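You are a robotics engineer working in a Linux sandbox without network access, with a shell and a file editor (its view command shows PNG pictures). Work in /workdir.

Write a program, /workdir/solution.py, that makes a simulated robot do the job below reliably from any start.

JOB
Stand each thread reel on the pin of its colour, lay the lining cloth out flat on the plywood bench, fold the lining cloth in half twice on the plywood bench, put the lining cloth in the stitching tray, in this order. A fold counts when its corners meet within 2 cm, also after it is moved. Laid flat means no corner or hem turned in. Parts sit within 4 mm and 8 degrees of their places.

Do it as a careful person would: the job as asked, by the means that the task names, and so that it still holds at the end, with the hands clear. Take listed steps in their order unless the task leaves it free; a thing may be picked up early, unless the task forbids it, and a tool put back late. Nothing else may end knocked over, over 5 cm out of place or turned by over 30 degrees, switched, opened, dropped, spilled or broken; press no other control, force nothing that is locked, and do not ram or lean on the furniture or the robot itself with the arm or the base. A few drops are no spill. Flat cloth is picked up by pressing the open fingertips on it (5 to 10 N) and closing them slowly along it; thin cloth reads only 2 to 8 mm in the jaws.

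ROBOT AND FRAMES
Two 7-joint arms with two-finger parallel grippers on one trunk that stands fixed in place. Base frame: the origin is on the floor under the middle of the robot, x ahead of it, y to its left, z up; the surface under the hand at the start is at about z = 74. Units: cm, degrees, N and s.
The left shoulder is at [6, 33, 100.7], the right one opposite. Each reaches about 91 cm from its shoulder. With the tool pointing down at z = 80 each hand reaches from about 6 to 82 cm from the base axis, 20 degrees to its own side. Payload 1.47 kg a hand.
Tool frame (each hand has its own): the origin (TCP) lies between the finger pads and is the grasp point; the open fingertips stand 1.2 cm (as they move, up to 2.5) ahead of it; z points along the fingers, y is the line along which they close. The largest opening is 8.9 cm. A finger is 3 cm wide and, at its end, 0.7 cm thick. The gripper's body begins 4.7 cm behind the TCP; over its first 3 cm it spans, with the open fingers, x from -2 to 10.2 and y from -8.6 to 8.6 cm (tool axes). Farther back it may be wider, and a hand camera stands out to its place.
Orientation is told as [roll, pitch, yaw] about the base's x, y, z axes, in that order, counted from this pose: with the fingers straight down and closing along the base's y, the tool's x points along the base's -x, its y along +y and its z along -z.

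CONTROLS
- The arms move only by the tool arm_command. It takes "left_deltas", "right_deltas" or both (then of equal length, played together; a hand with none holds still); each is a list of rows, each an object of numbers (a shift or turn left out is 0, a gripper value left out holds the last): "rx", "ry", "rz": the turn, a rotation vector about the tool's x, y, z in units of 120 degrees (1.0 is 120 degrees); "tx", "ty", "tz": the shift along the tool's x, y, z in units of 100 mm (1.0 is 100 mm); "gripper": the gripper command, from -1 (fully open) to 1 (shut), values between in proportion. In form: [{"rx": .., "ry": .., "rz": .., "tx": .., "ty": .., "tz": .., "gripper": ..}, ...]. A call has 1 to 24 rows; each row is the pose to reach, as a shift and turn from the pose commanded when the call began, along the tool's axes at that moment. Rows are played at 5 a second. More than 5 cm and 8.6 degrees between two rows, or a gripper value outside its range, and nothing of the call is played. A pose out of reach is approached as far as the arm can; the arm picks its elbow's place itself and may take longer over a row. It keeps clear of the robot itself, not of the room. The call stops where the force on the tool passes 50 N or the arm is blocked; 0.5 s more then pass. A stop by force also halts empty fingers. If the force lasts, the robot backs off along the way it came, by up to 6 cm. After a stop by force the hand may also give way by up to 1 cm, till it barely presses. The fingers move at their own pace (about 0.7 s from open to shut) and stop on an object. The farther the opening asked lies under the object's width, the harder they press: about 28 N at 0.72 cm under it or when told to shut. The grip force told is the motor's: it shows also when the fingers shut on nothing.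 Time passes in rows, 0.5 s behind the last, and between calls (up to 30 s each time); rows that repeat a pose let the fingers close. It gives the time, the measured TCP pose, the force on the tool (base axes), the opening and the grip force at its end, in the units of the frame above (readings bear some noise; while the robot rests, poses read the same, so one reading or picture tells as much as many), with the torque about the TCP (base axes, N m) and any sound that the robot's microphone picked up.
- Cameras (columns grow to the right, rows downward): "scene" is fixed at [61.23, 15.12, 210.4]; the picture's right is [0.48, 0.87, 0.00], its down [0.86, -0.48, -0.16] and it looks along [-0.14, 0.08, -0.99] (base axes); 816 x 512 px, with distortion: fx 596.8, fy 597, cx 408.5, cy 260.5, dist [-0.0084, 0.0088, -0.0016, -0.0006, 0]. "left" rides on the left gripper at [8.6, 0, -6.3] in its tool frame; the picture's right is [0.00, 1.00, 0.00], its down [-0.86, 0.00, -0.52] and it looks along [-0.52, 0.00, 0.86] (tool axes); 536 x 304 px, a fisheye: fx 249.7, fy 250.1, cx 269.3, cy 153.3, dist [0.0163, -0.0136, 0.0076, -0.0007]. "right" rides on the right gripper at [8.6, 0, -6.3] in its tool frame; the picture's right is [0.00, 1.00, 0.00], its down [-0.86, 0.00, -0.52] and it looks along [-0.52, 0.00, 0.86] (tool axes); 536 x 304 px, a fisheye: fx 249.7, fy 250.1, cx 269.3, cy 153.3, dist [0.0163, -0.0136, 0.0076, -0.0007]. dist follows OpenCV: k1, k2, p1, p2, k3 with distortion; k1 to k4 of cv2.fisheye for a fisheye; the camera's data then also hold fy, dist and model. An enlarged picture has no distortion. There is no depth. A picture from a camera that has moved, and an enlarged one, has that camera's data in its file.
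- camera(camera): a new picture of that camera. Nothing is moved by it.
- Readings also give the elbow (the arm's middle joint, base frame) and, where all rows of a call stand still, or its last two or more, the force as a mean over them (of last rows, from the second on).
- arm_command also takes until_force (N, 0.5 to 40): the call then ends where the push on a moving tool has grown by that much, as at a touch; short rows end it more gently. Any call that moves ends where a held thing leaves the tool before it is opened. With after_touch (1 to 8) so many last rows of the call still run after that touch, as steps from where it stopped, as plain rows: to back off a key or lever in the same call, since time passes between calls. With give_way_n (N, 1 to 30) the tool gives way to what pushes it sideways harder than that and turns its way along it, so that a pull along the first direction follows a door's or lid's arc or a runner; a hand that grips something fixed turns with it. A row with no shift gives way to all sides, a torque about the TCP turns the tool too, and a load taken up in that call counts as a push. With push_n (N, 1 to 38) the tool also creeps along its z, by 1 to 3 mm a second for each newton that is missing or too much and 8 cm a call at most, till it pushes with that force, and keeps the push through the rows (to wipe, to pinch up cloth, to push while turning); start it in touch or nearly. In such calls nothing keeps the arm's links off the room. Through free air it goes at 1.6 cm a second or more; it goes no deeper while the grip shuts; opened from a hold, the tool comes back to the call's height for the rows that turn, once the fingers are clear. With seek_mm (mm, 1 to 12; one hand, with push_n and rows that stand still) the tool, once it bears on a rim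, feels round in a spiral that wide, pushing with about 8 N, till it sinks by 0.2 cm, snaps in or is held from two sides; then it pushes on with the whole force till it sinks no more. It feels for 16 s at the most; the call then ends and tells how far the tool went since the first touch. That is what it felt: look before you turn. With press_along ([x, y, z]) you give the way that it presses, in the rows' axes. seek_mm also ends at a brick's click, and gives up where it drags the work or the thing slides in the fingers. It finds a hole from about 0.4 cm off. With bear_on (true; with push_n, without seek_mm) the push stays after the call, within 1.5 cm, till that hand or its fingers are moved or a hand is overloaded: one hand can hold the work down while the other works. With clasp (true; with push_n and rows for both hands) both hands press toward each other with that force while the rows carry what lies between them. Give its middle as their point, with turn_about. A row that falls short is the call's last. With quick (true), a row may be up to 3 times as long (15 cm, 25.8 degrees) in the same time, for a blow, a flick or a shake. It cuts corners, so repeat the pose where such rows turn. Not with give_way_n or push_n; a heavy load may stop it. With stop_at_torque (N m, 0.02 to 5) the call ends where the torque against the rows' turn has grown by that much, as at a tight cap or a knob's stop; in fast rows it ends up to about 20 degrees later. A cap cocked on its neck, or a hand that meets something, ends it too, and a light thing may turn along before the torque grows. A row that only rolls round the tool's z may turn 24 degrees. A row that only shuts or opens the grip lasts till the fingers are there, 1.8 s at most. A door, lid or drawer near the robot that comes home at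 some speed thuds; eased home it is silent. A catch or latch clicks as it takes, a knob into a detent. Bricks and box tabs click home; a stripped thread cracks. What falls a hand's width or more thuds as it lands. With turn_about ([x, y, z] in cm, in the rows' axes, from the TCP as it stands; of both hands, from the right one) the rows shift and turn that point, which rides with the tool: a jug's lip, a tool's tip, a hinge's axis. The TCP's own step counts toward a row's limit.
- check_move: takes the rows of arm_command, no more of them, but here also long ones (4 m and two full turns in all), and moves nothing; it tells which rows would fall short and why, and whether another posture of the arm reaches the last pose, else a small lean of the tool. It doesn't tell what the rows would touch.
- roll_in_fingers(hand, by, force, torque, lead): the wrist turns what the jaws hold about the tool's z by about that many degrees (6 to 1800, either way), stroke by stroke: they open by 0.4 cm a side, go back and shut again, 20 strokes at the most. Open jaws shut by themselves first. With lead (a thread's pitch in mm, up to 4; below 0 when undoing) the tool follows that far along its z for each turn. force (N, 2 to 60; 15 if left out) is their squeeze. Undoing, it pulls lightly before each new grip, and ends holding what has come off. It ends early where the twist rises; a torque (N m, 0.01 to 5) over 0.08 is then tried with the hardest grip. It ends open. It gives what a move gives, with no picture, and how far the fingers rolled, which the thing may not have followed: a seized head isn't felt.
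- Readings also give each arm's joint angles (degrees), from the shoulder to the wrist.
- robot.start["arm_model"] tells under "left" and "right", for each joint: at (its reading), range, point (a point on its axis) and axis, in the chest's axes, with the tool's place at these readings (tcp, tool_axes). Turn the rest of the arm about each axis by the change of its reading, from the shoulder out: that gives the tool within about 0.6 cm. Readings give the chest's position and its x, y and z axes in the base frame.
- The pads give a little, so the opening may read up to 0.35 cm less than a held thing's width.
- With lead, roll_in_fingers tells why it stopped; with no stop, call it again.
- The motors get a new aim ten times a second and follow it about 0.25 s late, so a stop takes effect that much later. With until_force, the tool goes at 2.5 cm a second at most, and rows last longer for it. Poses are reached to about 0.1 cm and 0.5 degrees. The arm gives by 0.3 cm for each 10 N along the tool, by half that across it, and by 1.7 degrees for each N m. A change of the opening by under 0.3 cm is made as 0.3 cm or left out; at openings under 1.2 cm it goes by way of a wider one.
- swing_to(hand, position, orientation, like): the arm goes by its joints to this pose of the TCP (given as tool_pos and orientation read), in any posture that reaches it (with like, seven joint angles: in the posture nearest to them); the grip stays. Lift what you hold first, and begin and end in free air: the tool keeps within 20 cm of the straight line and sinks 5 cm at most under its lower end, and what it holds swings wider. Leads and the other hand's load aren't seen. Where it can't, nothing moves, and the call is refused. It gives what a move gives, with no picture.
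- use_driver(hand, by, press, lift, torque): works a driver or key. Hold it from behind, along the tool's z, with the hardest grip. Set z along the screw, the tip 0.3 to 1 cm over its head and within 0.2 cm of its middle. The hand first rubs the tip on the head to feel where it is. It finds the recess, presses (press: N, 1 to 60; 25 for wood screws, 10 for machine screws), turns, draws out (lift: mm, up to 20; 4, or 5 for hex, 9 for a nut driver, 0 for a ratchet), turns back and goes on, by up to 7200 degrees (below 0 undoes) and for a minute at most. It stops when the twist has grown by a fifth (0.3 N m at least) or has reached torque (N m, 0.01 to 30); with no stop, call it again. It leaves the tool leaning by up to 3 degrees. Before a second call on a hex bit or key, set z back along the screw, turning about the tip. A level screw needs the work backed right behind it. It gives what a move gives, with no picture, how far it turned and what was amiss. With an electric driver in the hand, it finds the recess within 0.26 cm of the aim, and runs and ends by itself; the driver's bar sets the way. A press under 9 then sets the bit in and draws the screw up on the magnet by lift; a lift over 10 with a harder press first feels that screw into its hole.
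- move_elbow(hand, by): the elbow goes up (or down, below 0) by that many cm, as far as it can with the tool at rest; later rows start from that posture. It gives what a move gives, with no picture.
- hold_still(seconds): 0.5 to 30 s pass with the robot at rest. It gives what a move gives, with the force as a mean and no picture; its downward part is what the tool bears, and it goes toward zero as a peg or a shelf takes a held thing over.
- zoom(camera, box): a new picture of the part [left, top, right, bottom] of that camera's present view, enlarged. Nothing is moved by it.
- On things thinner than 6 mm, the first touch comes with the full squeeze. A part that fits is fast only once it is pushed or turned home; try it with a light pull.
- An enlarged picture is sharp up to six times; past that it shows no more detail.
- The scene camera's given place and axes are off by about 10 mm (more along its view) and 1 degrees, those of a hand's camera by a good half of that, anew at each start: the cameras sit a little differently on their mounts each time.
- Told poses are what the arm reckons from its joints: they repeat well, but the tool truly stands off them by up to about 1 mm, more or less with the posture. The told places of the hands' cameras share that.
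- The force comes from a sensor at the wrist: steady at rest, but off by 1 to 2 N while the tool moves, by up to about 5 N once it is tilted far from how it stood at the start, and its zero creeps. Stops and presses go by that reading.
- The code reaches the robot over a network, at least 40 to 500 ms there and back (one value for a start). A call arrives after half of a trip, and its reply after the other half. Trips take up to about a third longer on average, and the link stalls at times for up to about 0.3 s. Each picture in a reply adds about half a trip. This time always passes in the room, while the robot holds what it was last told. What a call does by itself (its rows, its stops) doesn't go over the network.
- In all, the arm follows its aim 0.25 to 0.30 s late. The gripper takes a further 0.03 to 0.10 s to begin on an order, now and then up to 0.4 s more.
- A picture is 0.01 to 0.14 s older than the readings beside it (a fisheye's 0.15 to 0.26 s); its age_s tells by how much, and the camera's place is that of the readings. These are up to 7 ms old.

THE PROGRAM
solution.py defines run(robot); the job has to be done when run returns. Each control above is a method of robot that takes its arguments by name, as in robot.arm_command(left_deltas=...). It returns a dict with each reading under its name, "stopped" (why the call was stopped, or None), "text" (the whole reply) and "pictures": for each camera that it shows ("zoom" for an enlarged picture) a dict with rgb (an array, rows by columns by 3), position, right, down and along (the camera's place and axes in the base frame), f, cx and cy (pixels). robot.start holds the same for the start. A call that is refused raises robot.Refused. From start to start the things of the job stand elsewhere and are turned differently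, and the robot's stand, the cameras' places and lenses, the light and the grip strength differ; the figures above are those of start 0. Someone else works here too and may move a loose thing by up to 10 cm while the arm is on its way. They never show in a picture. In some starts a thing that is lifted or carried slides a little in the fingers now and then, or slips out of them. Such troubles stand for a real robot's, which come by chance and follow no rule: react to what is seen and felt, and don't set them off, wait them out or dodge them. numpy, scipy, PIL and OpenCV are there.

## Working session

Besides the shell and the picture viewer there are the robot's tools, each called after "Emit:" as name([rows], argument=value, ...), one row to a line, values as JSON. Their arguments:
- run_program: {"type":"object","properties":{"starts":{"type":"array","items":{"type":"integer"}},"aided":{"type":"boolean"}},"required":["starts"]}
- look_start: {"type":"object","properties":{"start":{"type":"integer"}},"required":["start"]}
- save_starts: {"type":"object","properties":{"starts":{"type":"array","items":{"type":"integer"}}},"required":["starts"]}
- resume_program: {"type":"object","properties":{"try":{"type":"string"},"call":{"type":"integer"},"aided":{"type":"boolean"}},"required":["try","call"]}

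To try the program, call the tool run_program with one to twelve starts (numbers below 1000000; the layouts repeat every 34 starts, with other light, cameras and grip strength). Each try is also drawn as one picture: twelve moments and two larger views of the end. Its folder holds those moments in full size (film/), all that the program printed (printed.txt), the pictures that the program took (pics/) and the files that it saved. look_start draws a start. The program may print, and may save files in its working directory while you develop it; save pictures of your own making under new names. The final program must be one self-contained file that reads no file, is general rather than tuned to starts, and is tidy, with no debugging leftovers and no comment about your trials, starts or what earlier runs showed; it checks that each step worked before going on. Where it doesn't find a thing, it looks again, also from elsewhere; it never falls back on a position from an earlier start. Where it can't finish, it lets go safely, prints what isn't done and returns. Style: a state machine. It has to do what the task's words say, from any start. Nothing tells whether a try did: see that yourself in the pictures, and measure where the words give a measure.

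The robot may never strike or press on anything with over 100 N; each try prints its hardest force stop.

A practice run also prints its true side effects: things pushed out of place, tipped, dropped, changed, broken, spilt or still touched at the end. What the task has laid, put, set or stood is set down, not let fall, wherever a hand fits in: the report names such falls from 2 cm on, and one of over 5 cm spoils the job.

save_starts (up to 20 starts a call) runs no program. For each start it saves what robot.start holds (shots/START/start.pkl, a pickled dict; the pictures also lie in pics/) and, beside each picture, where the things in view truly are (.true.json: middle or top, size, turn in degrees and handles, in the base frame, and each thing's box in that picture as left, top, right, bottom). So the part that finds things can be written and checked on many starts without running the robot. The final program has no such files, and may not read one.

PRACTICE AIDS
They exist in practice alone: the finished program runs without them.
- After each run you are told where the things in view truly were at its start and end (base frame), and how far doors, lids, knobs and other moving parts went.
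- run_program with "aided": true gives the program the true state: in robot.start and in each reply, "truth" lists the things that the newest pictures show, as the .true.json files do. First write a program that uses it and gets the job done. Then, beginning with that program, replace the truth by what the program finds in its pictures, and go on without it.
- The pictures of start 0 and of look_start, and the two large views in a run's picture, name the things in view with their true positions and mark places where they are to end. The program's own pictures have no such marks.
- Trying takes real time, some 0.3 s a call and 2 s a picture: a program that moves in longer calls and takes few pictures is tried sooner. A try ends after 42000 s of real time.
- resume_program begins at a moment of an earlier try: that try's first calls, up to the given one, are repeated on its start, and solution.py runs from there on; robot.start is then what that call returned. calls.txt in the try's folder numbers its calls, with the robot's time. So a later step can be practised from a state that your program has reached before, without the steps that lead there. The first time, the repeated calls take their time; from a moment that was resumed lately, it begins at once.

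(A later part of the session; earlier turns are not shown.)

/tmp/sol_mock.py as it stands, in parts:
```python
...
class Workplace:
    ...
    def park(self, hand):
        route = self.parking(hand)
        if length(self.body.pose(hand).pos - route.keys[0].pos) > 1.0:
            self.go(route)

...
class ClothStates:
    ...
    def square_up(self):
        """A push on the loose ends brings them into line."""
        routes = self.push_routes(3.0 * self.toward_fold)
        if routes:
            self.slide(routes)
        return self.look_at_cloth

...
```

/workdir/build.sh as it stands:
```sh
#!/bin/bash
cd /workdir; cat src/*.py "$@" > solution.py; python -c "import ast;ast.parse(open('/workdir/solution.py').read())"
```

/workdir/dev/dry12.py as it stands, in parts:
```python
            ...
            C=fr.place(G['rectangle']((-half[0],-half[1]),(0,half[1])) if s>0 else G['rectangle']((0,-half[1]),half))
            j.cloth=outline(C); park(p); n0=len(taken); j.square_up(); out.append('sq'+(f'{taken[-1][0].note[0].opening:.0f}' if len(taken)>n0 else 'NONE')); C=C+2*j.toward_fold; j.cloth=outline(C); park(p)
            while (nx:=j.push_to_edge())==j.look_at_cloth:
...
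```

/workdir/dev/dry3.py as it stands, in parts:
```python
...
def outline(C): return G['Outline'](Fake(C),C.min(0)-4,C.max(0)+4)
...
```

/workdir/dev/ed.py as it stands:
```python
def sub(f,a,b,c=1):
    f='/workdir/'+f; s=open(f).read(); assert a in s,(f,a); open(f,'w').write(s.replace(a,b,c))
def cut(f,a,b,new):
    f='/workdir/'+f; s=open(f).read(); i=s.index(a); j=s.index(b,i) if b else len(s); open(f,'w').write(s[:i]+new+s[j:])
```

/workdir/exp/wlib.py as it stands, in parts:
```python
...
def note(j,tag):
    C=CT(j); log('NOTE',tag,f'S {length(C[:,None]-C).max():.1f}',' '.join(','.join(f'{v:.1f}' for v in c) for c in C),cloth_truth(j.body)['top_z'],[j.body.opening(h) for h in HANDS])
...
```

```bash
cd /workdir; sed -n 420,662p src/h_cloth.py; cat src/z_main.py
```

```text
    def draw_back(self):
        """Presses on the far corners and slides the cloth back onto the bench: a hem that has hung free trails out flat."""
        corners, sides = self.cloth.corners, self.cloth.sides
        k = int(np.argmax(side_middles(corners)[:, 0]))
        along = unit(corners[k - 3] - corners[k])
        outward = -across(along)
        span = CLOTH_SIDES[int(sides[k] < np.mean(CLOTH_SIDES))]
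        slide = (self.place.corner[0] + 4.0 - (corners[[k, k - 3]] - span * outward)[:, 0].min()) * unit(outward + way(0.0))

        spots = [corner + 4.5 * inward - 3.0 * outward for corner, inward in zip(corners[[k - 3, k]], (-along, along))]
        options = {hand: self.pinch_options(hand, [Pinch(spot, sweep, 0.0, 7.0) for sweep in (along, outward)], outward, sliding(slide))
                   for hand, spot in zip(HANDS, spots)}
        routes = self.cloth_routes(options) or cheapest(
            self.either_hand(Pinch(np.mean(spots, 0) - inset * outward, along, 8.0), sliding(slide)) for inset in (0.0, 5.0))
        if not routes:
            return self.lift_cloth
        self.slide(routes)
        return self.look_at_cloth

    def pat_corners(self):
        """A pinch leaves creases that make a corner stand up; light pats with shut fingers take them out."""
        corners = self.cloth.corners
        for k in np.argsort(corners[:, 1]):
            ways = unit(corners[[k - 1, k - 3]] - corners[k])
            pats = [Pinch(corners[k] + np.dot(inset, ways), unit(ways.sum(0)), 0.0, 7.0, most_tilt=28.0) for inset in PATS]
            for route in self.either_hand(pats[0], patting(pats)):
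                hand, turn = route.hand, route.note[1]
                self.approach([route])
                aims, heights = self.press({hand: route.note}, {hand: 0.0})
                down = [BENCH_Z + 2.0, BENCH_Z + 0.6, BENCH_Z + 0.1, heights[hand], heights[hand], BENCH_Z + 0.6, BENCH_Z + 2.0]
                track = [(pat.pose(turn, 0.0, z), None) for pat in pats for z in down]
                self.body.check(self.body.play({hand: track[4:]}, aims))
                self.body.move(*legs([route], -1))
        return self.look_at_cloth

    # Folding it.

    def middle_line(self, heading):
        """The ends of the cloth's middle line that runs some way, and half the size that it has when folded there."""
        middles, sides = side_middles(self.cloth.corners), self.cloth.sides
        k = int(np.argmin(middles @ heading))
        return middles[[k, k - 2]], np.array([length(middles[k] - middles[k - 2]) / 2, (sides[k] + sides[k - 2]) / 8])

    def places_for_fold(self, half, landing, yaws, cost):
        """The best frames for the folded cloth. A frame's x runs along the fold and its y toward the
        hems, behind which there has to be room for their landing; the way to the front edge has to be free."""
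        place = self.place
        frames = [Frame(place.corner + [ahead, aside], yaw) for ahead in np.arange(12.0, 42.0, 2.0)
                  for aside in np.arange(45.0, 100.0, 2.0) for yaw in yaws]
        shape = filling(-half - [0.0, 3.0], half + [0.0, landing])
        points = np.array([frame.place(shape) for frame in frames])
        lane = [np.minimum(points[:, ::4], place.corner + [ahead, BENCH_WIDTH]) for ahead in (4.0, 10.0, 16.0)]
        free = place.bare(np.hstack([points, *lane])).min(1)
        frames = list(itertools.compress(frames, free > -2.0))
        costs = 8 * np.maximum(2.5 - free[free > -2.0], 0) + [cost(frame) for frame in frames]
        return [frames[k] for k in distinct(frames, costs, 12)]

    def hang_routes(self, pinches, frame, half, draped):
        """Routes for both hands to take two pinches, hang the cloth up by them and lay it down in a frame."""
        middle, back, plans = np.mean([pinch.spot for pinch in pinches], 0), frame.axes[1], []
        bite = pinches[0].opening / 2
        hang, goal = 2 * half[1] - bite + 0.5, frame.centre - (half[1] - bite) * back
        for pair in (pinches, pinches[::-1]):
            lie = bearing(pair[0].spot - pair[1].spot)
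            swing = wrap(frame.yaw % 180 - lie) if draped else wrap(2 * (frame.yaw - lie)) / 2
            if abs(swing) > 130.0:
                continue
            options = {}
            for hand, pinch in zip(HANDS, pair):
                end = Frame(goal, swing).place(pinch.spot - middle)
                runs = drape(hang, (self.place.corner[0] - end[0]) / back[0]) if draped else trail(hang, *P["drags"])
                runs += [(P["drags"][1] + 3.0, 3.4), (0.0, 0.5)]
                midway = Frame((middle + goal + 12.0 * back) / 2, swing / 2).place(pinch.spot - middle)

                def onward(hand, pinch, turn, end=end, runs=runs, midway=midway, swing=swing):
                    up = [self.body.arm[hand].reaching(at(point, BENCH_Z + hang + 2.0), tool.heading, tool.lean)
                          for point, tool in ((pinch.spot, turn), (midway, turn.turned(swing / 2, turn.pos)))[:1 + (abs(swing) > 45.0)]]
                    for lean in (20.0, 10.0):
                        yield 20.0 - lean, up + self.trailing(hand, end, back, turn.turned(swing, turn.pos), runs, lean, 3.5)

                options[hand] = self.pinch_options(hand, [pinch], pinch.spot - middle, onward)
            plans.append(self.cloth_routes(options))
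        return cheapest(plans)

    def fold_once(self):
        """Hung up by the ends of its middle line, the cloth falls into halves. This fold runs across
        the bench; if possible the hems are drawn up over its front edge."""
        ends, half = self.middle_line(way(90.0))
        line = unit(ends[1] - ends[0])
        pinches = [Pinch(end + side * CORNER_INSET * line + P["stagger"] / 2 * across(line), across(line), 5.0) for end, side in zip(ends, (1, -1))]

        def cost(frame):
            return length((frame.centre - HANDY_PLACE) * [1.0, 0.5]) + abs(wrap(2 * frame.yaw - 180.0)) / 4

        routes = next(filter(None, (self.hang_routes(pinches, frame, half, draped)
                                    for draped, landing, yaws in ((True, 1.0, range(74, 107, 8)), (False, 9.0, (-90, 90)))
                                    for frame in self.places_for_fold(half, landing, yaws, cost))), None)
        self.tries["pinches"] += 1
        if not routes or self.tries["pinches"] > 3:
            return self.lift_cloth
        if not self.take(routes) or max(map(self.body.opening, HANDS)) > 0.8:
            self.spread({route.hand: route.note for route in routes})
            return self.look_at_cloth
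        self.folds, self.tries["pinches"] = 1, 0
        self.trail_down(routes, 10.0)
        self.release(*legs(routes, -3, -1), 3.5)
        return self.look_at_cloth

    def over_routes(self, corners, k):
        """Routes for a hand to sweep up both layers at the middle of a strip's end and lay them on its other end."""
        (end, inward), (other_end, back) = side_of(corners, k), side_of(corners, k - 2)
        pinch = Pinch(end + P["odepth"] * inward, inward, P["odepth"] + 1.5, P["oforce"], True, P["ostep"], 16.0)
        goal = other_end + (P["odepth"] - P["oshort"]) * back
        ahead = unit(goal - pinch.spot)

        def onward(hand, pinch, turn):
            last = turn.turned(wrap(bearing(-back) - bearing(inward)), turn.pos)
            opened = last.touching(at(goal, BENCH_Z + 0.7), 3.0)
            yield 0.0, [*[turn.touching(at(pinch.spot + run * ahead, BENCH_Z + z)) for run, z in ((0.5, 2.5), (8.0, 10.0))],
                        *[last.touching(at(goal - run * ahead, BENCH_Z + z)) for run, z in ((12.0, 10.0), (2.3, 3.5), (0.0, 0.7))],
                        opened, opened.at_height(TRAVEL_Z)]

        return self.either_hand(pinch, onward)

    def fold_again(self):
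        """One end of the strip is laid on the other. If only the top layer comes up, the other end is tried."""
        corners, sides = self.cloth.corners, self.cloth.sides
        short = int(np.argmin(sides[:2] + sides[2:]))
        ends = sorted((short, short + 2), key=lambda k: side_middles(corners)[k, 1], reverse=self.tries["pinches"] % 2 == 0)
        routes = next(filter(None, (self.over_routes(corners, k) for k in ends)), None)
        self.tries["pinches"] += 1
        if not routes or self.tries["pinches"] > 4:
            return self.lift_cloth
        route, = routes
        if not self.take(routes) or self.body.opening(route.hand) < TWO_LAYERS:
            self.spread({route.hand: route.note})
            return self.look_at_cloth
        self.folds, self.tries["pinches"], self.toward_fold = 2, 0, -route.note[0].sweep
        self.touch_up = self.square_up
        up, *over, down, opened, _ = legs(routes, 2)
        self.body.move({**up, "speed": 6.0}, *over, speed=12.0)
        self.body.move(down, until_force=TOUCH)
        self.release(down, opened, 3.0)
        return self.look_at_cloth

    def push_routes(self, shift, along_fold=True):
        """Routes for a hand to push the folded cloth by a side. Along the first fold it is stiff, and two
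        fingers push, apart if there is room. Across it one finger pushes, and the other keeps it from arching up."""
        corners, gap = self.cloth.corners, 0.5 + self.cloth.unevenness
        side, inward = side_of(corners, int(np.argmin(side_middles(corners) @ shift)))
        pushers = [Pinch(side - (gap + 1.5) * inward, across(inward), 8.0, 4.0, most_tilt=16.0),
                   Pinch(side - (gap + FINGER_THICKNESS) * inward, inward, 0.0, 4.0, most_tilt=16.0)]
        if not along_fold:
            pushers = [Pinch(side + (8.4 - gap) * inward, inward, 8.4, 4.0, True, P["hold"], 16.0)]
        return next(filter(None, (self.either_hand(pusher, sliding((length(shift) + gap) * inward)) for pusher in pushers)), [])

    def square_up(self):
        """A push on the loose ends brings them into line."""
        routes = self.push_routes(3.0 * self.toward_fold)
        if routes:
            self.slide(routes)
        return self.look_at_cloth

    # Putting it away.

    def push_to_edge(self):
        """Pushes the folded cloth till a little of it overhangs the bench's front edge; sideways
        first, if no hand could take it from there to the tray. Part of a push only dents it."""
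        cloth, place = self.cloth, self.place
        middle, inward, _ = near_side(cloth.corners)
        short = (middle[0] - place.corner[0] + OVERHANG) / inward[0]
        ahead = -short * inward * (short > OVERHANG - 0.4)
        self.tries["pushes"] += 1
        for most_tilt, by in itertools.product((7.0, 28.0), sorted(range(-24, 25, 4), key=abs)):
            aside = by * across(inward)
            lane = cloth.rim[::8, None] + [aside / 2, aside, aside + ahead / 2, aside + ahead]
            is_free = place.bare(np.maximum(lane, place.corner + [1.0, 0.0])).min() > -0.5
            self.routes = is_free and self.routes_to_tray(cloth.corners + aside + ahead, most_tilt)
            if self.routes:
                break
        if not self.routes or self.tries["pushes"] > 8:
            return self.lift_cloth
        if not by and not ahead.any():
            return self.put_in_tray
        dent = 1.5 + 0.4 * self.tries["pushes"]
        routes = self.push_routes(aside + 1.5 * unit(aside)) if by else self.push_routes(ahead - dent * inward, False)
        if not routes:
            return self.lift_cloth
        self.slide(routes)
        return self.look_at_cloth

    def tray_routes(self, scoop, span, quarter):
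        """Routes for a hand to lift the folded cloth, carry it hanging to a side of the tray and draw it in over the rim."""
        tray, hang = self.place.tray, span - SCOOP_DEPTH + 1.5
        back, half = way(tray.yaw + 90 * quarter), TRAY_BAY_HALF[quarter % 2]
        beyond = half - SCOOP_DEPTH - min(3.0, half - span / 2)
        goal, outside = tray.place(TRAY_BAY) - beyond * back, beyond + BAY_TO_OUTSIDE[quarter]
        rim = (SEATED_TOP_Z if quarter == 1 else TRAY_RIM_Z) - BENCH_Z
        carried = hang + (1.0 if (scoop.spot - goal) @ back > outside + 3.0 else SEATED_TOP_Z - BENCH_Z)
        runs = [(outside + 3.5, carried), (outside + 3.5, hang + 0.5), (outside - 3.5, rim + 9.5), (beyond + half - 6.5, rim + 7.5), (2.5, 4.5), (0.0, 1.5)]

        def onward(hand, scoop, turn):
            shut = scoop.pose(turn, 0.0, BENCH_Z + 0.5, 0.0)
            up = [shut, *[shut.shifted(at(run * scoop.sweep, z)) for run, z in ((1.0, 5.0), (6.0, hang), (8.0, carried))]]
            least = wrap(2 * (bearing(back) - bearing(scoop.sweep))) / 2
            for swing, lean in itertools.product(least + np.array(P["flips"]), P["leans"]):
                yield abs(swing) / 20 + abs(lean - 15.0) / 4, up + self.trailing(hand, goal, back, turn.turned(swing, turn.pos), runs, lean, 5.0)

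        return self.either_hand(scoop, onward)

    def routes_to_tray(self, corners, most_tilt):
        """The same for a cloth that overhangs the bench, by the tray's side that is easiest to come by."""
        (middle, inward, span), tray = near_side(corners), self.place.tray
        opening = (SCOOP_DEPTH + 0.8) * math.cos(math.radians(SCOOP_CANT))
        scoop = Scoop(middle + SCOOP_DEPTH * inward, inward, opening, 6.0, most_tilt=most_tilt)
        quarters = sorted(range(4), key=lambda quarter: (quarter == 1) - way(tray.yaw + 90 * quarter) @ unit(middle - tray.centre))
        return next(filter(None, (self.tray_routes(scoop, span, quarter) for quarter in quarters)), None)

    def put_in_tray(self):
        """The opening tells whether the fingers have all four layers; if not, they leave them where they were."""
        route, = routes = self.routes
        hand, (scoop, turn) = route.hand, route.note
        if self.take(routes) and FOUR_LAYERS[0] < self.body.opening(hand) < FOUR_LAYERS[1]:
            self.trail_down(routes, 9.0)
            self.release(*legs(routes, -3, -1), 5.0)
        else:
            self.release({hand: self.body.pose(hand)}, {hand: scoop.pose(turn, 5.0, BENCH_Z + 0.6, 0.0)}, 5.0)
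        return self.look_at_cloth

    def recover_cloth(self):
        """After a setback: a hanging cloth is laid down, a low one let go; then hands up and another look."""
        body = self.body
        self.note_holds()
        self.tries["hanging"] += 1
        if any(body.pose(hand).pos[2] > TRAVEL_Z for hand in self.holding) and self.tries["hanging"] % 3:
            return self.lay_cloth
        if self.holding:
            body.attempt({hand: body.pose(hand).at_height(BENCH_Z + 4.0) for hand in self.holding}, until_force=8)
        body.move({"open": dict.fromkeys(HANDS, PINCH_OPENING), "wait": 0.6})
        self.holding = {}
        for hand in HANDS:
            body.withdraw(hand, TRAVEL_Z, self.place.blocks())
        return self.look_at_cloth


# ---------------------------------------------------------------- the state machine

MOST_STATES, MOST_SETBACKS, MOST_SECONDS = 400, 40, 3000.0
CLOTH_STEPS = ("laid out flat", "folded once", "folded twice", "in the stitching tray")


class Job(ReelStates, ClothStates):
    """Each state does one step, checks it and returns the next state. A setback leads to the
    fallback state of the present part of the job."""

    def __init__(self, robot):
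        self.body = Body(robot)
        self.place = Workplace(self.body)
        self.fallback = self.survey
        self.tries = Counter()
        self.colour = self.hand = self.tilt = self.spot = self.lying = None
        self.last_seen = at(self.place.corner + [25.0, 95.0], BENCH_Z)
        self.gripping, self.barred = False, []
        self.cloth = self.touch_up = self.toward_fold = self.routes = None
        self.holding = {}
        self.folds = self.cloth_steps = self.lifted_area = 0
        self.laid_away = False

    def run(self):
        state = self.survey
        for _ in range(MOST_STATES):
            if not state or self.tries["setbacks"] > MOST_SETBACKS or self.body.readings["time_s"] > MOST_SECONDS:
                break
            try:
                state = self.enter(state)
            except (Setback, self.body.robot.Refused):
                self.tries["setbacks"] += 1
                state = self.fallback
        if state:
            self.give_up()
        for colour in set(COLOURS) - self.place.seated:
            print(f"Not done: the {colour} reel is not on its pin.")
        for step in CLOTH_STEPS[self.cloth_steps:]:
            print(f"Not done: the lining cloth is not {step}.")

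    def enter(self, state):
        return state()

    def give_up(self):
        """Sets down what a hand holds and takes both hands up."""
        body = self.body
        holders = [self.hand] if self.gripping else list(self.holding)
        with suppress(Setback, body.robot.Refused):
            if holders:
                body.attempt({hand: body.pose(hand).at_height(BENCH_Z + 3.5) for hand in holders}, until_force=3)
            body.attempt({"open": dict.fromkeys(HANDS, PINCH_OPENING), "wait": 0.8})
            for hand in HANDS:
                body.withdraw(hand, TRAVEL_Z, self.place.furniture())


def run(robot):
    Job(robot).run()
```

```bash
cd /workdir; cat src/a_head.py src/f_world.py src/e_outline.py
```

```text
import itertools
import math
from collections import Counter
from contextlib import suppress
from dataclasses import dataclass, replace
from functools import cached_property

import cv2
import numpy as np
from scipy import ndimage
from scipy.optimize import least_squares
from scipy.spatial.transform import Rotation

HANDS = ("left", "right")
SIDE = {"left": 1.0, "right": -1.0}
OTHER = {"left": "right", "right": "left"}
UP = np.array([0.0, 0.0, 1.0])
MAX_OPENING = 8.9

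# Sizes of the things of the job, in cm.
BENCH_Z, BENCH_DEPTH, BENCH_WIDTH = 74.0, 79.0, 116.5
BOARD_HALF, BOARD_THICKNESS = (15.0, 4.0), 0.9
REEL_RADIUS, REEL_HEIGHT, BORE_RADIUS = 1.5, 5.6, 0.46
TRAY_HALF, TRAY_RIM_Z, TRAY_FLOOR_Z = (14.0, 19.0), 77.5, 74.5
TRAY_BAY, TRAY_BAY_HALF = (0.0, -3.5), (13.0, 14.5)
BAY_TO_OUTSIDE = (14.0, 22.5, 14.0, 15.5)  # the second is over the pins
PIN_ROW, PIN_SPACING, PIN_TOP_Z = 14.7, 5.4, 79.5
DISC_RADIUS, DISC_Z = 2.2, 76.0
SEATED_TOP_Z = DISC_Z + REEL_HEIGHT
CLOTH_SIDES, CLOTH_THICKNESS = (37.1, 43.0), 0.2
COLOURS = ("pink", "black", "white", "blue", "yellow")


def unit(v):
    v = np.asarray(v, float)
    return v / np.maximum(np.linalg.norm(v, axis=-1, keepdims=True), 1e-9)


def length(v):
    return np.linalg.norm(np.asarray(v, float), axis=-1)


def wrap(angle):
    return (angle + 180.0) % 360.0 - 180.0


def bearing(v):
    return math.degrees(math.atan2(v[1], v[0]))


def way(angle):
    return np.array([math.cos(math.radians(angle)), math.sin(math.radians(angle))])


def across(v):
    return np.array([-v[1], v[0]])


def at(xy, z):
    """Points of the plan, put at a height."""
    xy = np.asarray(xy, float)[..., :2]
    return np.concatenate([xy, np.broadcast_to(np.asarray(z, float)[..., None], xy.shape[:-1] + (1,))], -1)


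def turning(vector):
    """The matrix of a rotation vector in degrees."""
    return cv2.Rodrigues(np.radians(np.asarray(vector, float)))[0]


def spokes(count):
    angles = np.arange(count) * 2 * np.pi / count
    return np.column_stack([np.cos(angles), np.sin(angles)])


# ---------------------------------------------------------------- the workplace

HAND_CAMERA, HAND_CAMERA_AIM = np.array([8.6, 0.0, -6.3]), unit([-0.42, 0.0, 0.91])
TRAVEL_Z, SHELF_Z = 91.0, 116.0


class Workplace:
    """What is known of the bench and the things on it, and the ways to look at them."""

    def __init__(self, body):
        self.body = body
        pictures = body.robot.start["pictures"]
        self.cameras = {name: Camera(name, pictures[name]) for name in ("scene", *HANDS)}
        self.first_views = [self.view(name, pictures[name]) for name in self.cameras]
        self.corner = find_bench(self.first_views)
        self.doubt = 2.0
        self.tray = self.board = None
        self.standing, self.seated, self.heap = {}, set(), []
        self.parkings = {}

    @property
    def bounds(self):
        return self.corner, self.corner + [BENCH_DEPTH, BENCH_WIDTH]

    def pin(self, colour):
        return self.tray.place(PINS[COLOURS.index(colour)])

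    def seat(self, colour):
        """Where the top of a reel is on its pin."""
        return at(self.pin(colour), SEATED_TOP_Z)

    def reel_tops(self, but=None):
        tops = {**self.standing, **{colour: self.seat(colour) for colour in self.seated}}
        return [top for colour, top in tops.items() if colour != but]

    def ground(self, xy):
        """The height of what a reel stands on at a place."""
        if (np.abs(self.tray.local(xy)) < TRAY_HALF).all():
            return DISC_Z if self.tray.local(xy)[1] > PIN_ROW - 3.4 else TRAY_FLOOR_Z
        on_board = self.board and (np.abs(self.board.local(xy)) < BOARD_HALF).all()
        return BENCH_Z + BOARD_THICKNESS if on_board else BENCH_Z

    def furniture(self):
        """The walls along the bench's left and far edges, the shelf on struts over its far right
        corner, the robot's own stand and all that is behind it."""
        (_, right), (far, left) = self.bounds
        return [block((50.0, left + 50.3), (200.0, 50.0), rounding=self.doubt),
                block((far + 50.0, 0.0), (50.0, 200.0), rounding=self.doubt),
                block((far, right), (28.5, 35.0), 130.0, 113.5, rounding=self.doubt),
                *[block((far, right + aside), (out, 1.0), 130.0, low, rounding=self.doubt)
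                  for aside in (3.2, 31.7) for out, low in ((8.0, 103.0), (15.0, 107.0), (22.0, 110.5))],
                block((4.0, 0.0), (11.5, 48.0), BENCH_Z + 0.1),
                block((-5.0, 0.0), rounding=3.0),
                block((-67.0, 0.0), (50.0, 200.0))]

    def blocks(self, but=None):
        """All that the hands must keep off, but for one reel."""
        blocks = self.furniture() + self.heap
        blocks += [block(top, top=top[2], rounding=REEL_RADIUS) for top in self.reel_tops(but)]
        blocks += [block(pin, top=PIN_TOP_Z, rounding=0.3) for pin in self.tray.place(PINS)] + self.board_blocks()
        x, y = np.subtract(TRAY_HALF, 0.5)
        for middle, half in (((x, 0), (0, y)), ((-x, 0), (0, y)), ((0, -y), (x, 0)), ((0, y), (x, 0))):
            blocks.append(block(self.tray.place(middle), half, TRAY_RIM_Z, yaw=self.tray.yaw, rounding=0.5))
        return blocks + [block(self.pin("white"), (x, 3.4), DISC_Z, yaw=self.tray.yaw)]

    def board_blocks(self):
        board = self.board
        return [block(board.centre, BOARD_HALF, BENCH_Z + BOARD_THICKNESS, yaw=board.yaw)] if board else []

    def bare(self, points):
        """How far points of the bench are from its front edge, the tray and the board."""
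        blocks = [block(self.tray.centre, TRAY_HALF, yaw=self.tray.yaw, rounding=0.5), *self.board_blocks()]
        return np.minimum(gaps(at(points, BENCH_Z / 2), blocks), points[..., 0] - self.corner[0])

    def in_tray(self, points):
        return (np.abs(self.tray.local(points) - TRAY_BAY) < np.add(TRAY_BAY_HALF, 0.5)).all()

    def overall(self, height=86.0):
        """The furniture, and a layer over the whole bench that covers whatever may be on it."""
        return self.furniture() + [block(np.mean(self.bounds, 0), (BENCH_DEPTH / 2, BENCH_WIDTH / 2), height)]

    def go(self, route):
        self.body.travel(route, self.overall())

    def view(self, name, picture):
        body = self.body
        arms = [body.arm[h].balls(body.joints(h)[None], body.opening(h)) for h in HANDS]
        return View(self.cameras[name], picture, [ball for middles, radii in arms for ball in zip(middles[0], radii)])

    def look(self, name):
        return self.view(name, self.body.call("camera", camera=name)["pictures"][name])

    def look_closer(self, points):
        """An enlarged picture of the scene that covers some points."""
        whole = self.first_views[0]
        pixels = whole.pixels(points, anywhere=True).reshape(-1, 2)
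        low = np.clip(pixels.min(0), 0, whole.size - 60)
        box = [int(v) for v in (*low, *np.clip(pixels.max(0), low + 60, whole.size))]
        return self.view("scene", self.body.call("zoom", camera="scene", box=box)["pictures"]["zoom"])

    def nearer_hand(self, point):
        return min(HANDS, key=lambda hand: length(point[:2] - self.body.arm[hand].shoulder[:2]))

    def look_at(self, hand, target, turn=0.0, tilt=25.0, distance=28.0):
        """Points a hand's camera at a target, as nearly from the asked side as the arm can."""
        outward = self.body.arm[hand].outward(target)
        options = []
        for t, lean, far in itertools.product(range(-100, 101, 20), (0, 12, 25, 40, 55), (0, 5, 12)):
            pose = Pose.tilted(target, outward + t, lean)
            pose = pose.shifted(-pose.axes @ (HAND_CAMERA + (distance + far) * HAND_CAMERA_AIM))
            behind = max(0.0, self.corner[0] - pose.pos[0])
            options.append((abs(t - turn) + abs(lean - tilt) + 4 * far + 10 * behind, [pose]))
        self.go(self.body.best_route(hand, options, MAX_OPENING, self.overall()))
        return self.look(hand)

    def parking(self, hand):
        """A place on a hand's own side, out of the other's way and the scene camera's view."""
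        if (hand, self.doubt) not in self.parkings:
            arm, options = self.body.arm[hand], []
            for facing, reach, z in itertools.product(range(-20, 61, 10), (25, 30, 36), (95, 101)):
                pos = at(arm.shoulder[:2] + reach * way(SIDE[hand] * facing), z)
                options.append((2 * abs(reach - 30) - z / 3 - facing, [Pose.tilted(pos, SIDE[hand] * (facing - 15))]))
            lane = Grid(self.corner + [2.0, 20.0], self.corner + [50.0, 97.0], 1.5).points(BENCH_Z)

            def price(route):
                middles, radii = arm.balls(route.postures, PINCH_OPENING)
                view = View(self.cameras["scene"], self.first_views[0].picture, zip(middles[0], radii))
                return route.price + 3 * view.hidden(lane).sum()

            routes = self.body.routes(hand, options, MAX_OPENING, self.overall())
            self.parkings[hand, self.doubt] = min(routes, key=lambda route: (route.room < 0, price(route)))
        return self.parkings[hand, self.doubt]

    def park(self, hand):
        route = self.parking(hand)
        if length(self.body.pose(hand).pos - route.keys[0].pos) > 1.0:
            self.go(route)

    def loose_tops(self, view, reach=200.0):
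        """The reel tops over the bench in a view but for those at the pins, which a pin on a pale disc may feign."""
        low, high = np.clip(view.position[:2] + [[-reach], [reach]], *self.bounds)
        pins = self.tray.place(PINS)
        return [(top, colour) for top, colour in find_reel_tops(view, low - 1.0, high + 1.0)
                if length(pins - view.slid(top, DISC_Z)[:2]).min() > DISC_RADIUS
                and length(pins - view.slid(top, SEATED_TOP_Z)[:2]).min() > REEL_RADIUS]

    def calibrate(self, views):
        """Adjusts the cameras and the places of tray and reels till all their lines of sight meet."""
        tops = [(view, top, colour) for view in views for top, colour in self.loose_tops(view)]
        named = [(top, colour) for view, top, colour in tops if colour and length(top - view.position) < 70.0]
        reels = {colour: np.median([top for top, c in named if c == colour], 0) for _, colour in named}
        sightings = []
        for view in views:
            tray = find_tray(view, self.tray.centre - 30.0, self.tray.centre + 30.0)
            seen = {COLOURS.index(colour): disc for colour, disc in (find_discs(view, tray) if tray else {}).items()}
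            for k, guess in enumerate(reels.values(), len(PINS)):
                near = min((top for v, top, _ in tops if v is view), key=lambda t: length(t - guess), default=guess + 9)
                if length(near - guess) < (4.5 if view.camera.name == "scene" else 3.0):
                    seen[k] = near
            if seen:
                sightings.append((view, list(seen), view.pixels(list(seen.values()), anywhere=True)))
        doubts = np.concatenate([camera.doubt for camera in self.cameras.values()])

        def misses(unknowns, heights, height_doubt, tolerance):
            errors, tray, places = np.split(unknowns, [len(doubts), len(doubts) + 3])
            for camera, error in zip(self.cameras.values(), errors.reshape(3, -1)):
                camera.error = error
            self.tray, self.standing = Frame(tray[:2], tray[2]), dict(zip(reels, places.reshape(-1, 3)))
            marks = np.vstack([at(self.tray.place(PINS), DISC_Z), places.reshape(-1, 3)])
            off = np.vstack([view.pixels(marks[seen], anywhere=True) - pixels for view, seen, pixels in sightings]) / 0.5
            off /= np.sqrt(1 + length(off) / tolerance + (length(off) / (3 * tolerance)) ** 2)[:, None]
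            return np.concatenate([errors / doubts, (places[2::3] - heights) / height_doubt, off.ravel()])

        unknowns = np.concatenate([0 * doubts, self.tray.centre, [self.tray.yaw], *reels.values()])
        for height_doubt, tolerance in ((0.5, 20.0), (0.03, 3.0)):
            heights = np.array([self.ground(self.standing.get(c, reels[c])) + REEL_HEIGHT for c in reels])
            unknowns = least_squares(misses, unknowns, args=(heights, height_doubt, tolerance), max_nfev=10).x
            misses(unknowns, heights, height_doubt, tolerance)
            self.board = find_board([v for v in views if v.camera.name != "right"], *self.bounds, self.tray)
        self.corner, self.doubt = find_bench(self.first_views + views[-1:]), 0.0

    def fit_tray(self, middles):
        """Moves the tray so that its pins are under the middles of their colours."""
        if middles:
            own = np.array([PINS[COLOURS.index(colour)] for colour in middles])
            seen = np.array(list(middles.values()))[:, :2]
            yaw = bearing((own[:, 0] - own[:, 0].mean()) @ seen) if len(middles) > 2 else self.tray.yaw
            self.tray = Frame(seen.mean(0) - Frame(np.zeros(2), yaw).place(own.mean(0)), yaw)

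    def note_tray(self, view):
        """Brings the tray's place up to date. Returns the free discs and the seated tops that show."""
        def marks(tray):
            tops = find_seated(view, tray)
            discs = {c: middle for c, middle in find_discs(view, tray).items() if c not in self.seated | set(tops)}
            return len(discs) + len(tops), tray, discs, tops

        found = marks(self.tray)
        if found[0] < 3:
            middle = self.pin("white")
            rough = find_tray(view, middle - 28.0, middle + 28.0, self.seated, self.tray.yaw + np.arange(-60, 61, 2))
            found = max(found, marks(rough or self.tray), key=lambda option: option[0])
        _, self.tray, discs, tops = found
        self.fit_tray({**discs, **tops})
        return discs, tops

    def note_reels(self, view):
        """Brings the places of the standing reels in a hand's view up to date. Returns their colours."""
        seen = set()
        for top, colour in self.loose_tops(view, 26.0):
            z = self.ground(top) + REEL_HEIGHT
            if gaps(at(top, BENCH_Z), self.heap) > 2.0 or top[2] < z + 0.7:
                top = view.slid(top, z)
            lost = set(COLOURS) - self.seated - set(self.standing)
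            known = [c for c, old in self.standing.items() if length((top - old)[:2]) < 2.4]
            if known and colour not in lost:
                colour = known[0]
            elif len(lost) == 1 and not colour:
                colour, = lost
            if colour and colour not in self.seated | seen:
                self.standing = {c: old for c, old in self.standing.items() if c not in known} | {colour: top}
                seen.add(colour)
        return seen

    def note_heap(self, view):
        """Covers the cloth with blocks that grow higher toward its middle."""
        grid = Grid(*self.bounds, 0.5)
        inside = ndimage.distance_transform_edt(largest_patch(cloth_share(view.tones_at(grid.points(76.0))) > 0.5))
        cells = np.argwhere(inside[::7, ::7] > 1) * 7
        self.heap = [block(grid.place(cell), top=min(83.0, 77.5 + 0.6 * inside[tuple(cell)]), rounding=2.0)
                     for cell in cells]

    def cloth_outline(self):
        """The cloth as the scene camera sees it, or a hand's where the shelf is in the way."""
        for hand in HANDS:
            self.park(hand)
        grid = Grid(self.bounds[0] - 4.0, self.bounds[1], 0.5)
        points = grid.points(BENCH_Z)
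        scene = self.look("scene")
        self.note_tray(scene)
        points = points[largest_patch(cloth_share(scene.tones_at(points)) > 0.5)]
        if not len(points):
            raise Setback("the lining cloth is not to be seen")
        around, middle = points[::5, None] + at(4.0 * spokes(8), 0.0), points.mean(0)
        z = self.ground(middle) + CLOTH_THICKNESS
        if self.in_tray(middle) and gaps(scene.slid(around, SHELF_Z), self.furniture()).min() < 0:
            bay = at(self.tray.place(TRAY_BAY), z)
            return Outline(self.look_at(self.nearer_hand(bay), bay, tilt=12.0, distance=38.0), bay - 26.0, bay + 26.0, z)
        return Outline(self.look_closer(around), points.min(0) - 4.0, points.max(0) + 4.0, z)


# ---------------------------------------------------------------- seeing the cloth

def cloth_share(seen):
    """From 0 beside the red cloth to 1 on it; a half on its edge."""
    return np.nan_to_num(np.clip(seen[..., 1] / 0.84, 0, 1) * (seen[..., 2] < 0.17 + 0.25 * seen[..., 1]))


def largest_patch(mask):
    labels, count = ndimage.label(ndimage.binary_opening(mask, iterations=2))
    if not count:
        return labels > 0
    patch = labels == 1 + np.bincount(labels.ravel())[1:].argmax()
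    return ndimage.binary_fill_holes(ndimage.binary_dilation(patch, iterations=3, mask=mask))


def fit_line(points):
    """A point of the line through points, its way from first to last, and how far they stray from it."""
    middle = points.mean(0)
    _, spread, axes = np.linalg.svd(points - middle, full_matrices=False)
    return middle, axes[0] * np.sign(axes[0] @ (points[-1] - points[0]) + 1e-9), spread[1] / math.sqrt(len(points))


def crossing(a, a_way, b, b_way):
    return a + a_way * ((b - a) @ across(b_way)) / (a_way @ across(b_way) + 1e-9)


@dataclass
class Tip:
    """A point of the cloth's outline that juts out. ways: along the outline, ahead and back.
    corner: where these would meet. quality: from 0 to 1, how much it looks like a free corner of the cloth."""
    index: int
    point: np.ndarray
    ways: tuple
    corner: np.ndarray
    quality: float


class Outline:
    """The cloth as a view shows it in the plan. rim: points around it, anticlockwise, STEP apart."""

    STEP = 0.25

    def __init__(self, view, low, high, z=BENCH_Z + CLOTH_THICKNESS):
        self.grid = Grid(low, high, 0.125)
        seen = cv2.GaussianBlur(np.nan_to_num(view.tones_at(self.grid.points(z))), (0, 0), 0.8)
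        self.mask = largest_patch(cloth_share(seen) > 0.5)
        self.area = self.mask.sum() * self.grid.cell ** 2
        if self.area < 60.0:
            raise Setback("the lining cloth is not to be seen")
        contours, _ = cv2.findContours(self.mask.astype(np.uint8), cv2.RETR_EXTERNAL, cv2.CHAIN_APPROX_NONE)
        rim = ndimage.gaussian_filter1d(self.grid.place(max(contours, key=len)[:, 0, ::-1]), 1.0, axis=0, mode="wrap")
        run = np.concatenate([[0.0], np.cumsum(length(np.diff(rim, axis=0)))])
        self.rim = np.column_stack([np.interp(np.arange(0.0, run[-1], self.STEP), run, line) for line in rim.T])
        self.depth = ndimage.distance_transform_edt(self.mask) * self.grid.cell
        lightness = seen[..., 0]
        self.creases = np.abs(cv2.GaussianBlur(lightness, (0, 0), 1.0) - cv2.GaussianBlur(lightness, (0, 0), 3.0))

    def stretch(self, index, start, end):
        """The rim's points between two distances along it from a point."""
        steps = np.linspace(start, end, round(abs(end - start) / self.STEP) + 1) / self.STEP
        return self.rim[(index + np.round(steps).astype(int)) % len(self.rim)]

    @cached_property
    def tips(self):
        ahead, back = unit(np.roll(self.rim, -8, 0) - self.rim), unit(self.rim - np.roll(self.rim, 8, 0))
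        turn = np.degrees(np.arctan2((across(back.T).T * ahead).sum(1), (back * ahead).sum(1)))
        return [self.tip(k) for k in np.flatnonzero((turn > 30) & (turn == ndimage.maximum_filter1d(turn, 21, mode="wrap")))]

    def tip(self, index):
        (a, ahead, a_stray), (b, back, b_stray) = (fit_line(self.stretch(index, 0.75 * s, 5.0 * s)) for s in (1, -1))
        point = self.rim[index]
        angle = (bearing(back) - bearing(ahead)) % 360
        corner = crossing(a, ahead, b, back)
        blunt = length(corner - point)
        inside = point + Grid((0.0, 0.0), (6.0, 6.0), 0.25).points(0.0)[..., :2] @ np.array([ahead, back])
        inside = inside[self.grid.read(self.depth, inside) > 0.9]
        creased = np.mean(self.grid.read(self.creases, inside) > 0.02) if len(inside) else 1.0
        quality = (np.interp(angle, (15, 50, 78, 100, 125, 160), (0.5, 0.8, 1.0, 1.0, 0.3, 0.1))
                   * np.interp(blunt, (0.4, 1.2), (1.0, 0.5))
                   * np.interp(a_stray + b_stray, (0.08, 0.3), (1.0, 0.6))
                   * np.interp(creased, (0.02, 0.3), (1.0, 0.6)))
        return Tip(index, point, (ahead, back), corner if blunt < 1.5 else point, float(quality))

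    def worth(self, a, b):
        """How likely it is that the cloth falls open when it hangs from two tips: most of all if
        a whole edge runs from the one to the other."""
        apart = length(a.point - b.point)
        run = self.STEP * min((a.index - b.index) % len(self.rim), (b.index - a.index) % len(self.rim))
        whole = max(np.interp(run - side, (-9.0, -1.0, 1.0, 5.0), (0.0, 1.0, 1.0, 0.0)) * weight
                    for side, weight in zip(CLOTH_SIDES, (1.0, 0.85)))
        straight = np.interp(apart / run, (0.82, 0.95, 0.99), (0.0, 0.8, 1.0))
        return (a.quality + b.quality + min(a.quality, b.quality)) * (0.4 + whole * straight) * min(apart / 32.0, 1.0)

    @cached_property
    def corners(self):
        """Those of the four-sided figure that fits the rim, anticlockwise."""
        corners = cv2.boxPoints(cv2.minAreaRect(self.rim.astype(np.float32))).astype(float)
        for tolerance in (3.0, 1.0):
            sides = []
            for a, b in zip(corners, np.roll(corners, -1, 0)):
                along, off = Frame(a, bearing(b - a)).local(self.rim).T
                near = (np.abs(off) < tolerance) & (along > tolerance) & (along < length(b - a) - tolerance)
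                sides.append(fit_line(self.rim[near])[:2] if near.sum() > 20 else (a, unit(b - a)))
            corners = np.array([crossing(*sides[k - 1], *sides[k]) for k in range(4)])
        return corners

    @property
    def sides(self):
        return length(np.roll(self.corners, -1, 0) - self.corners)

    @property
    def unevenness(self):
        """How far the rim and its four-sided figure are apart at the most."""
        figure = self.corners.astype(np.float32)
        return max(max(abs(cv2.pointPolygonTest(figure, tuple(point), True)) for point in self.rim[::2]),
                   length(self.rim[:, None] - self.corners).min(0).max())
```

```bash
cd /workdir; python - <<'E'
import sys; sys.path.insert(0,'dev')
from ed import *
sub('dev/dry12.py',"j.cloth=outline(C); park(p); n0=len(taken); j.square_up()","j.toward_fold=-taken[-1][0].note[0].sweep; j.holding={}; j.cloth=outline(C); park(p); n0=len(taken); j.square_up()")
E
./build.sh exp/dbg.py; cp solution.py /tmp/sol_mock.py; cat dev/par.sh; time (SOL=/tmp/sol_mock.py timeout 560 dev/par.sh dry12.py 2>&1 | cut -c1-330 | head -60)
```

```text
#!/bin/bash
# run a script over layouts 0..33 on two cores
cd /workdir/dev; export OMP_NUM_THREADS=1 OPENBLAS_NUM_THREADS=1
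timeout 400 python $1 $(seq 0 16) > ../tmp/m1 2>&1 &
timeout 400 python $1 $(seq 17 33) > ../tmp/m2 2>&1; wait; cat ../tmp/m1 ../tmp/m2
0 | 20 | patllll(1s) | f1 n14 [36. 43.]/-90 free1(3s) | f2 14 l l0 room2.4 | sq0 | p[-7. -0.]o8 | p[-0.  4.]o8 | D l l7 room0.9 top94 sw-63(3s) | f2 14 l l0 room2.4 | sq0 | p[-7. -0.]o8 | p[-0.  4.]o8 | D l l7 room0.9 top94 sw-63(3s)
1 | 20 | patlrll(2s) | f1D n1 [40. 15.]/90 free3(1s) | f2 14 l l0 room0.2 | sq8 | p[-11.  -0.]o8 | D r l0 room0.3 top94 sw-38(1s) | f2 -14 l l0 room2.8 | sq0 | p[  0. -12.]o8 | p[-11.  -0.]o8 | D r l7 room0.3 top94 sw-38(5s)
2 | 25 | patlrrl(2s) | f1D n1 [41.  6.]/90 free4(1s) | f2 14 l l0 room2.8 | sq8 | p[-7. -0.]o8 | D r l0 room1.0 top94 sw-59(1s) | f2 -14 l l0 room4.1 | sq8 | p[-7. -0.]o8 | D r l0 room1.0 top94 sw-59(1s)
3 | 20 | patlrll(2s) | f1D n1 [38. 11.]/90 free4(1s) | f2 14 l l0 room2.6 | sq8 | p[-9. -0.]o8 | D r l0 room0.5 top94 sw22(1s) | f2 -14 l l0 room3.2 | sq8 | p[ 0. -8.]o8 | p[-9. -0.]o8 | D r l7 room0.3 top101 sw22(4s)
4 | 25 | patlrll(2s) | f1D n1 [41. 18.]/98 free2(1s) | f2 14 l l0 room1.1 | sq0 | p[-8. -1.]o8 | D r l0 room2.9 top94 sw-12(1s) | f2 -14 l l0 room2.6 | sq0 | p[ 1. -4.]o8 | p[ 1. -4.]o8 | p[-8. -1.]o8 | D r l7 room0.3 top94 sw-12(4s)
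5 | 20 | patlrrl(1s) | f1D n1 [38.  5.]/90 free5(1s) | f2 14 l l0 room4.1 | sq8 | p[-9. -0.]o8 | D r l28 room0.3 top102 sw44(33s) | f2 -14 l l0 room4.1 | sq8 | p[  0. -12.]o8 | p[-9. -0.]o8 | D r l28 room0.3 top102 sw44(65s)
6 | 20 | patlrll(2s) | f1D n1 [40.  7.]/90 free3(1s) | f2 14 l l0 room3.4 | sq8 | p[-11.  -0.]o8 | D r l0 room0.3 top94 sw-82(1s) | f2 -14 l l0 room1.1 | sq8 | p[ 0. -4.]o8 | p[-11.  -0.]o8 | D r l7 room0.2 top94 sw-82(2s)
7 | 20 | patrllr(3s) | f1D n1 [40.  5.]/90 free3(1s) | f2 14 l l7 room1.2 | sq0 | p[-11.  -0.]o8 | D r l0 room0.3 top94 sw-6(1s) | f2 -14 r l0 room0.0 | sq8 | p[ 0. -4.]o8 | p[-11.  -0.]o8 | D r l0 room0.2 top94 sw-6(2s)
8 | 25 | patlrll(2s) | f1D n1 [41. 10.]/90 free2(1s) | f2 14 l l0 room0.1 | sq8 | p[-7. -0.]o8 | D r l0 room1.0 top94 sw-35(1s) | f2 -14 l l0 room2.7 | sq0 | p[-7. -0.]o8 | D r l7 room0.5 top94 sw-35(1s)
9 | 25 | patlrll(2s) | f1D n1 [41.  0.]/90 free4(1s) | f2 14 l l0 room4.1 | sq8 | p[-7. -0.]o8 | D r l0 room1.6 top94 sw-74(1s) | f2 -14 l l0 room2.4 | sq8 | p[-7. -0.]o8 | D r l0 room1.6 top94 sw-74(1s)
10 | 20 | patlrll(2s) | f1D n1 [38.  7.]/90 free4(1s) | f2 14 l l0 room4.1 | sq8 | p[-9. -0.]o8 | D r l0 room0.3 top94 sw-71(1s) | f2 -14 l l0 room2.8 | sq8 | p[ 0. -4.]o8 | p[-9. -0.]o8 | D r l7 room0.2 top94 sw-71(2s)
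11 | 20 | patlrll(2s) | f1D n1 [36. 15.]/90 free4(1s) | f2 14 l l0 room1.7 | sq8 | p[-7. -0.]o8 | D r l0 room0.3 top94 sw-57(1s) | f2 -14 l l0 room4.1 | sq8 | p[  0. -12.]o8 | p[-7. -0.]o8 | D r l7 room0.2 top95 sw-57(5s)
12 | 25 | patlrrl(1s) | f1D n1 [41.  1.]/90 free5(1s) | f2 14 l l0 room4.1 | sq8 | p[-0. 12.]o8 | p[-7. -0.]o8 | D r l7 room0.0 top94 sw-101(12s) | f2 -14 l l0 room4.1 | sq8 | p[-7. -0.]o8 | D r l7 room0.0 top95 sw-101(2s)
13 | 25 | patlrll(2s) | f1D n1 [41. 12.]/90 free4(1s) | f2 14 l l0 room3.4 | sq8 | p[-7. -0.]o8 | D r l0 room0.9 top94 sw-84(1s) | f2 -14 l l0 room1.1 | sq8 | p[ 0. -4.]o8 | p[-7. -0.]o8 | D r l7 room0.9 top94 sw-84(2s)
14 | 25 | patlrll(2s) | f1D n1 [41. 10.]/90 free5(0s) | f2 14 l l0 room4.1 | sq8 | p[-7. -0.]o8 | D r l7 room1.4 top94 sw-43(1s) | f2 -14 l l0 room4.1 | sq8 | p[-7. -0.]o8 | D r l7 room0.6 top95 sw-43(1s)
15 | 20 | patlrrl(2s) | f1D n1 [40.  3.]/90 free3(0s) | f2 14 r l0 room1.0 | sq8 | p[-11.  -0.]o8 | D r l0 room0.3 top94 sw3(1s) | f2 -14 r l0 room0.5 | sq8 | p[-11.  -0.]o8 | D r l7 room0.4 top95 sw-87(1s)
16 | 25 | patlrll(1s) | f1D n1 [39. 12.]/90 free2(0s) | f2 -14 l l0 room1.9 | sq0 | p[ 0. -4.]o8 | p[-5. -0.]o8 | D r l7 room2.2 top94 sw-38(3s) | f2 -14 l l0 room1.9 | sq0 | p[ 0. -4.]o8 | p[-5. -0.]o8 | D r l7 room2.2 top94 sw-38(2s)
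17 | 25 | patlrll(3s) | f1D n1 [41. 10.]/90 free3(1s) | f2 14 r l0 room0.2 | sq8 | p[-7. -0.]o8 | D r l0 room1.0 top94 sw-81(1s) | f2 -14 l l0 room1.6 | sq0 | p[ 0. -4.]o8 | p[-7. -0.]o8 | D r l7 room0.3 top94 sw-81(2s)
18 | 25 | patlrll(2s) | f1D n1 [41.  9.]/90 free1(1s) | f2 -14 l l0 room1.5 | sqNONE | p[-7. -0.]o8 | D r l7 room0.9 top94 sw-117(1s) | f2 -14 l l0 room1.5 | sqNONE | p[-7. -0.]o8 | D r l7 room0.9 top94 sw-117(1s)
19 | 25 | patllll(1s) | f1D n1 [41. 14.]/90 free4(1s) | f2 14 l l0 room4.1 | sq8 | p[-7. -0.]o8 | D r l0 room1.0 top94 sw-68(1s) | f2 -14 l l0 room3.7 | sq8 | p[ 0. -4.]o8 | p[-7. -0.]o8 | D r l7 room0.2 top94 sw-68(2s)
20 | 25 | patlrrl(1s) | f1D n1 [41.  9.]/90 free3(1s) | f2 14 l l0 room2.5 | sq8 | p[-7. -0.]o8 | D r l0 room1.0 top94 sw-17(1s) | f2 -14 l l0 room0.1 | sq8 | p[-7. -0.]o8 | D r l7 room0.9 top94 sw-17(1s)
21 | 25 | patlrll(2s) | f1D n1 [41. 14.]/90 free5(1s) | f2 14 l l0 room4.1 | sq8 | p[-7. -0.]o8 | D r l0 room0.9 top94 sw-49(1s) | f2 -14 l l0 room4.1 | sq8 | p[ 0. -4.]o8 | p[-7. -0.]o8 | D r l7 room0.2 top95 sw-49(2s)
22 | 25 | patlrll(2s) | f1D n1 [41.  0.]/90 free4(1s) | f2 14 l l0 room4.1 | sq8 | p[-7. -0.]o8 | D r l0 room1.6 top94 sw-69(1s) | f2 -14 l l0 room3.5 | sq8 | p[-7. -0.]o8 | D r l0 room1.6 top94 sw-69(1s)
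23 | 20 | patlrrl(2s) | f1D n1 [38.  3.]/90 free-0(1s) | f2 14 r l0 room0.3 | sq0 | p[-9. -0.]o8 | D r l0 room0.3 top94 sw-25(1s) | f2 -14 r l0 room1.5 | sq0 | p[-9. -0.]o8 | D r l7 room0.5 top94 sw-25(1s)
24 | 25 | patlrll(1s) | f1D n1 [41.  4.]/90 free5(1s) | f2 14 l l0 room4.1 | sq8 | p[-7. -0.]o8 | D r l0 room1.6 top94 sw-70(1s) | f2 -14 l l0 room3.7 | sq8 | p[-7. -0.]o8 | D r l0 room0.9 top94 sw-70(1s)
25 | 20 | patlrrl(1s) | f1D n1 [40.  0.]/90 free4(1s) | f2 14 l l0 room4.1 | sq8 | p[-11.  -0.]o8 | D r l0 room0.3 top94 sw-10(1s) | f2 -14 l l0 room3.3 | sq8 | p[-11.  -0.]o8 | D r l0 room0.3 top94 sw-10(1s)
26 | 25 | patllll(1s) | f1D n1 [39. 14.]/90 free3(1s) | f2 14 l l0 room4.1 | sq8 | p[-5. -0.]o8 | D r l0 room1.6 top94 sw-38(1s) | f2 -14 l l0 room4.1 | sq8 | p[ 0. -4.]o8 | p[-5. -0.]o8 | D r l7 room0.2 top94 sw-38(2s)
27 | 25 | patrrll(2s) | f1D n1 [41. 10.]/90 free3(1s) | f2 14 l l0 room0.9 | sqNONE | p[-7. -0.]o8 | D r l0 room1.6 top94 sw89(1s) | f2 14 l l0 room0.9 | sqNONE | p[-7. -0.]o8 | D r l0 room1.6 top94 sw89(1s)
28 | 20 | patlrll(2s) | f1D n1 [40. 16.]/90 free4(1s) | f2 14 l l0 room2.2 | sq8 | p[-11.  -0.]o8 | D r l7 room0.5 top94 sw76(1s) | f2 -14 l l0 room3.7 | sq8 | p[  0. -12.]o8 | p[-11.  -0.]o8 | p[ 0. -4.]o8 | D r l7 room0.3 top94 sw-104(7s)
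29 | 20 | patrlll(2s) | f1D n1 [36.  9.]/90 free5(1s) | f2 14 l l0 room4.1 | sq8 | p[-7. -0.]o8 | D r l0 room0.4 top94 sw-40(1s) | f2 -14 l l0 room4.1 | sq8 | p[ 0. -8.]o8 | p[-7. -0.]o8 | D r l0 room0.2 top94 sw-40(5s)
30 | 20 | patlrll(2s) | f1D n1 [40. 20.]/90 free2(1s) | f2 14 l l0 room0.0 | sq0 | p[-11.  -0.]o8 | D l l7 room0.5 top94 sw174(2s) | f2 -14 l l0 room1.0 | sq0 | p[  0. -16.]o8 | p[-11.  -0.]o8 | D l l7 room0.2 top95 sw174(6s)
31 | 25 | patlrrl(1s) | f1D n1 [41. -1.]/90 free3(1s) | f2 14 l l0 room1.5 | sq8 | p[-7. -0.]o8 | D r l0 room1.6 top94 sw-77(1s) | f2 -14 l l0 room1.5 | sq8 | p[-7. -0.]o8 | D r l0 room0.9 top94 sw-77(1s)
32 | 25 | patrlll(1s) | f1D n1 [39. 28.]/90 free1(1s) | f2 14 l l16 room0.0 | sqNONE | p[ 0. -4.]o8 | Setback('NOPUSH [39. 17.]') | f2 14 l l16 room0.0 | sqNONE | p[ 0. -4.]o8 | Setback('NOPUSH [39. 17.]')
33 | 25 | patlrll(1s) | f1D n1 [41. 16.]/90 free3(1s) | f2 14 l l0 room3.4 | sq8 | p[-7. -0.]o8 | D r l0 room1.0 top94 sw-15(1s) | f2 -14 l l0 room1.8 | sq8 | p[ 0. -8.]o8 | p[-7. -0.]o8 | D r l7 room0.9 top94 sw-15(4s)
real	3m44.968s
user	5m24.539s
sys	0m14.972s
```

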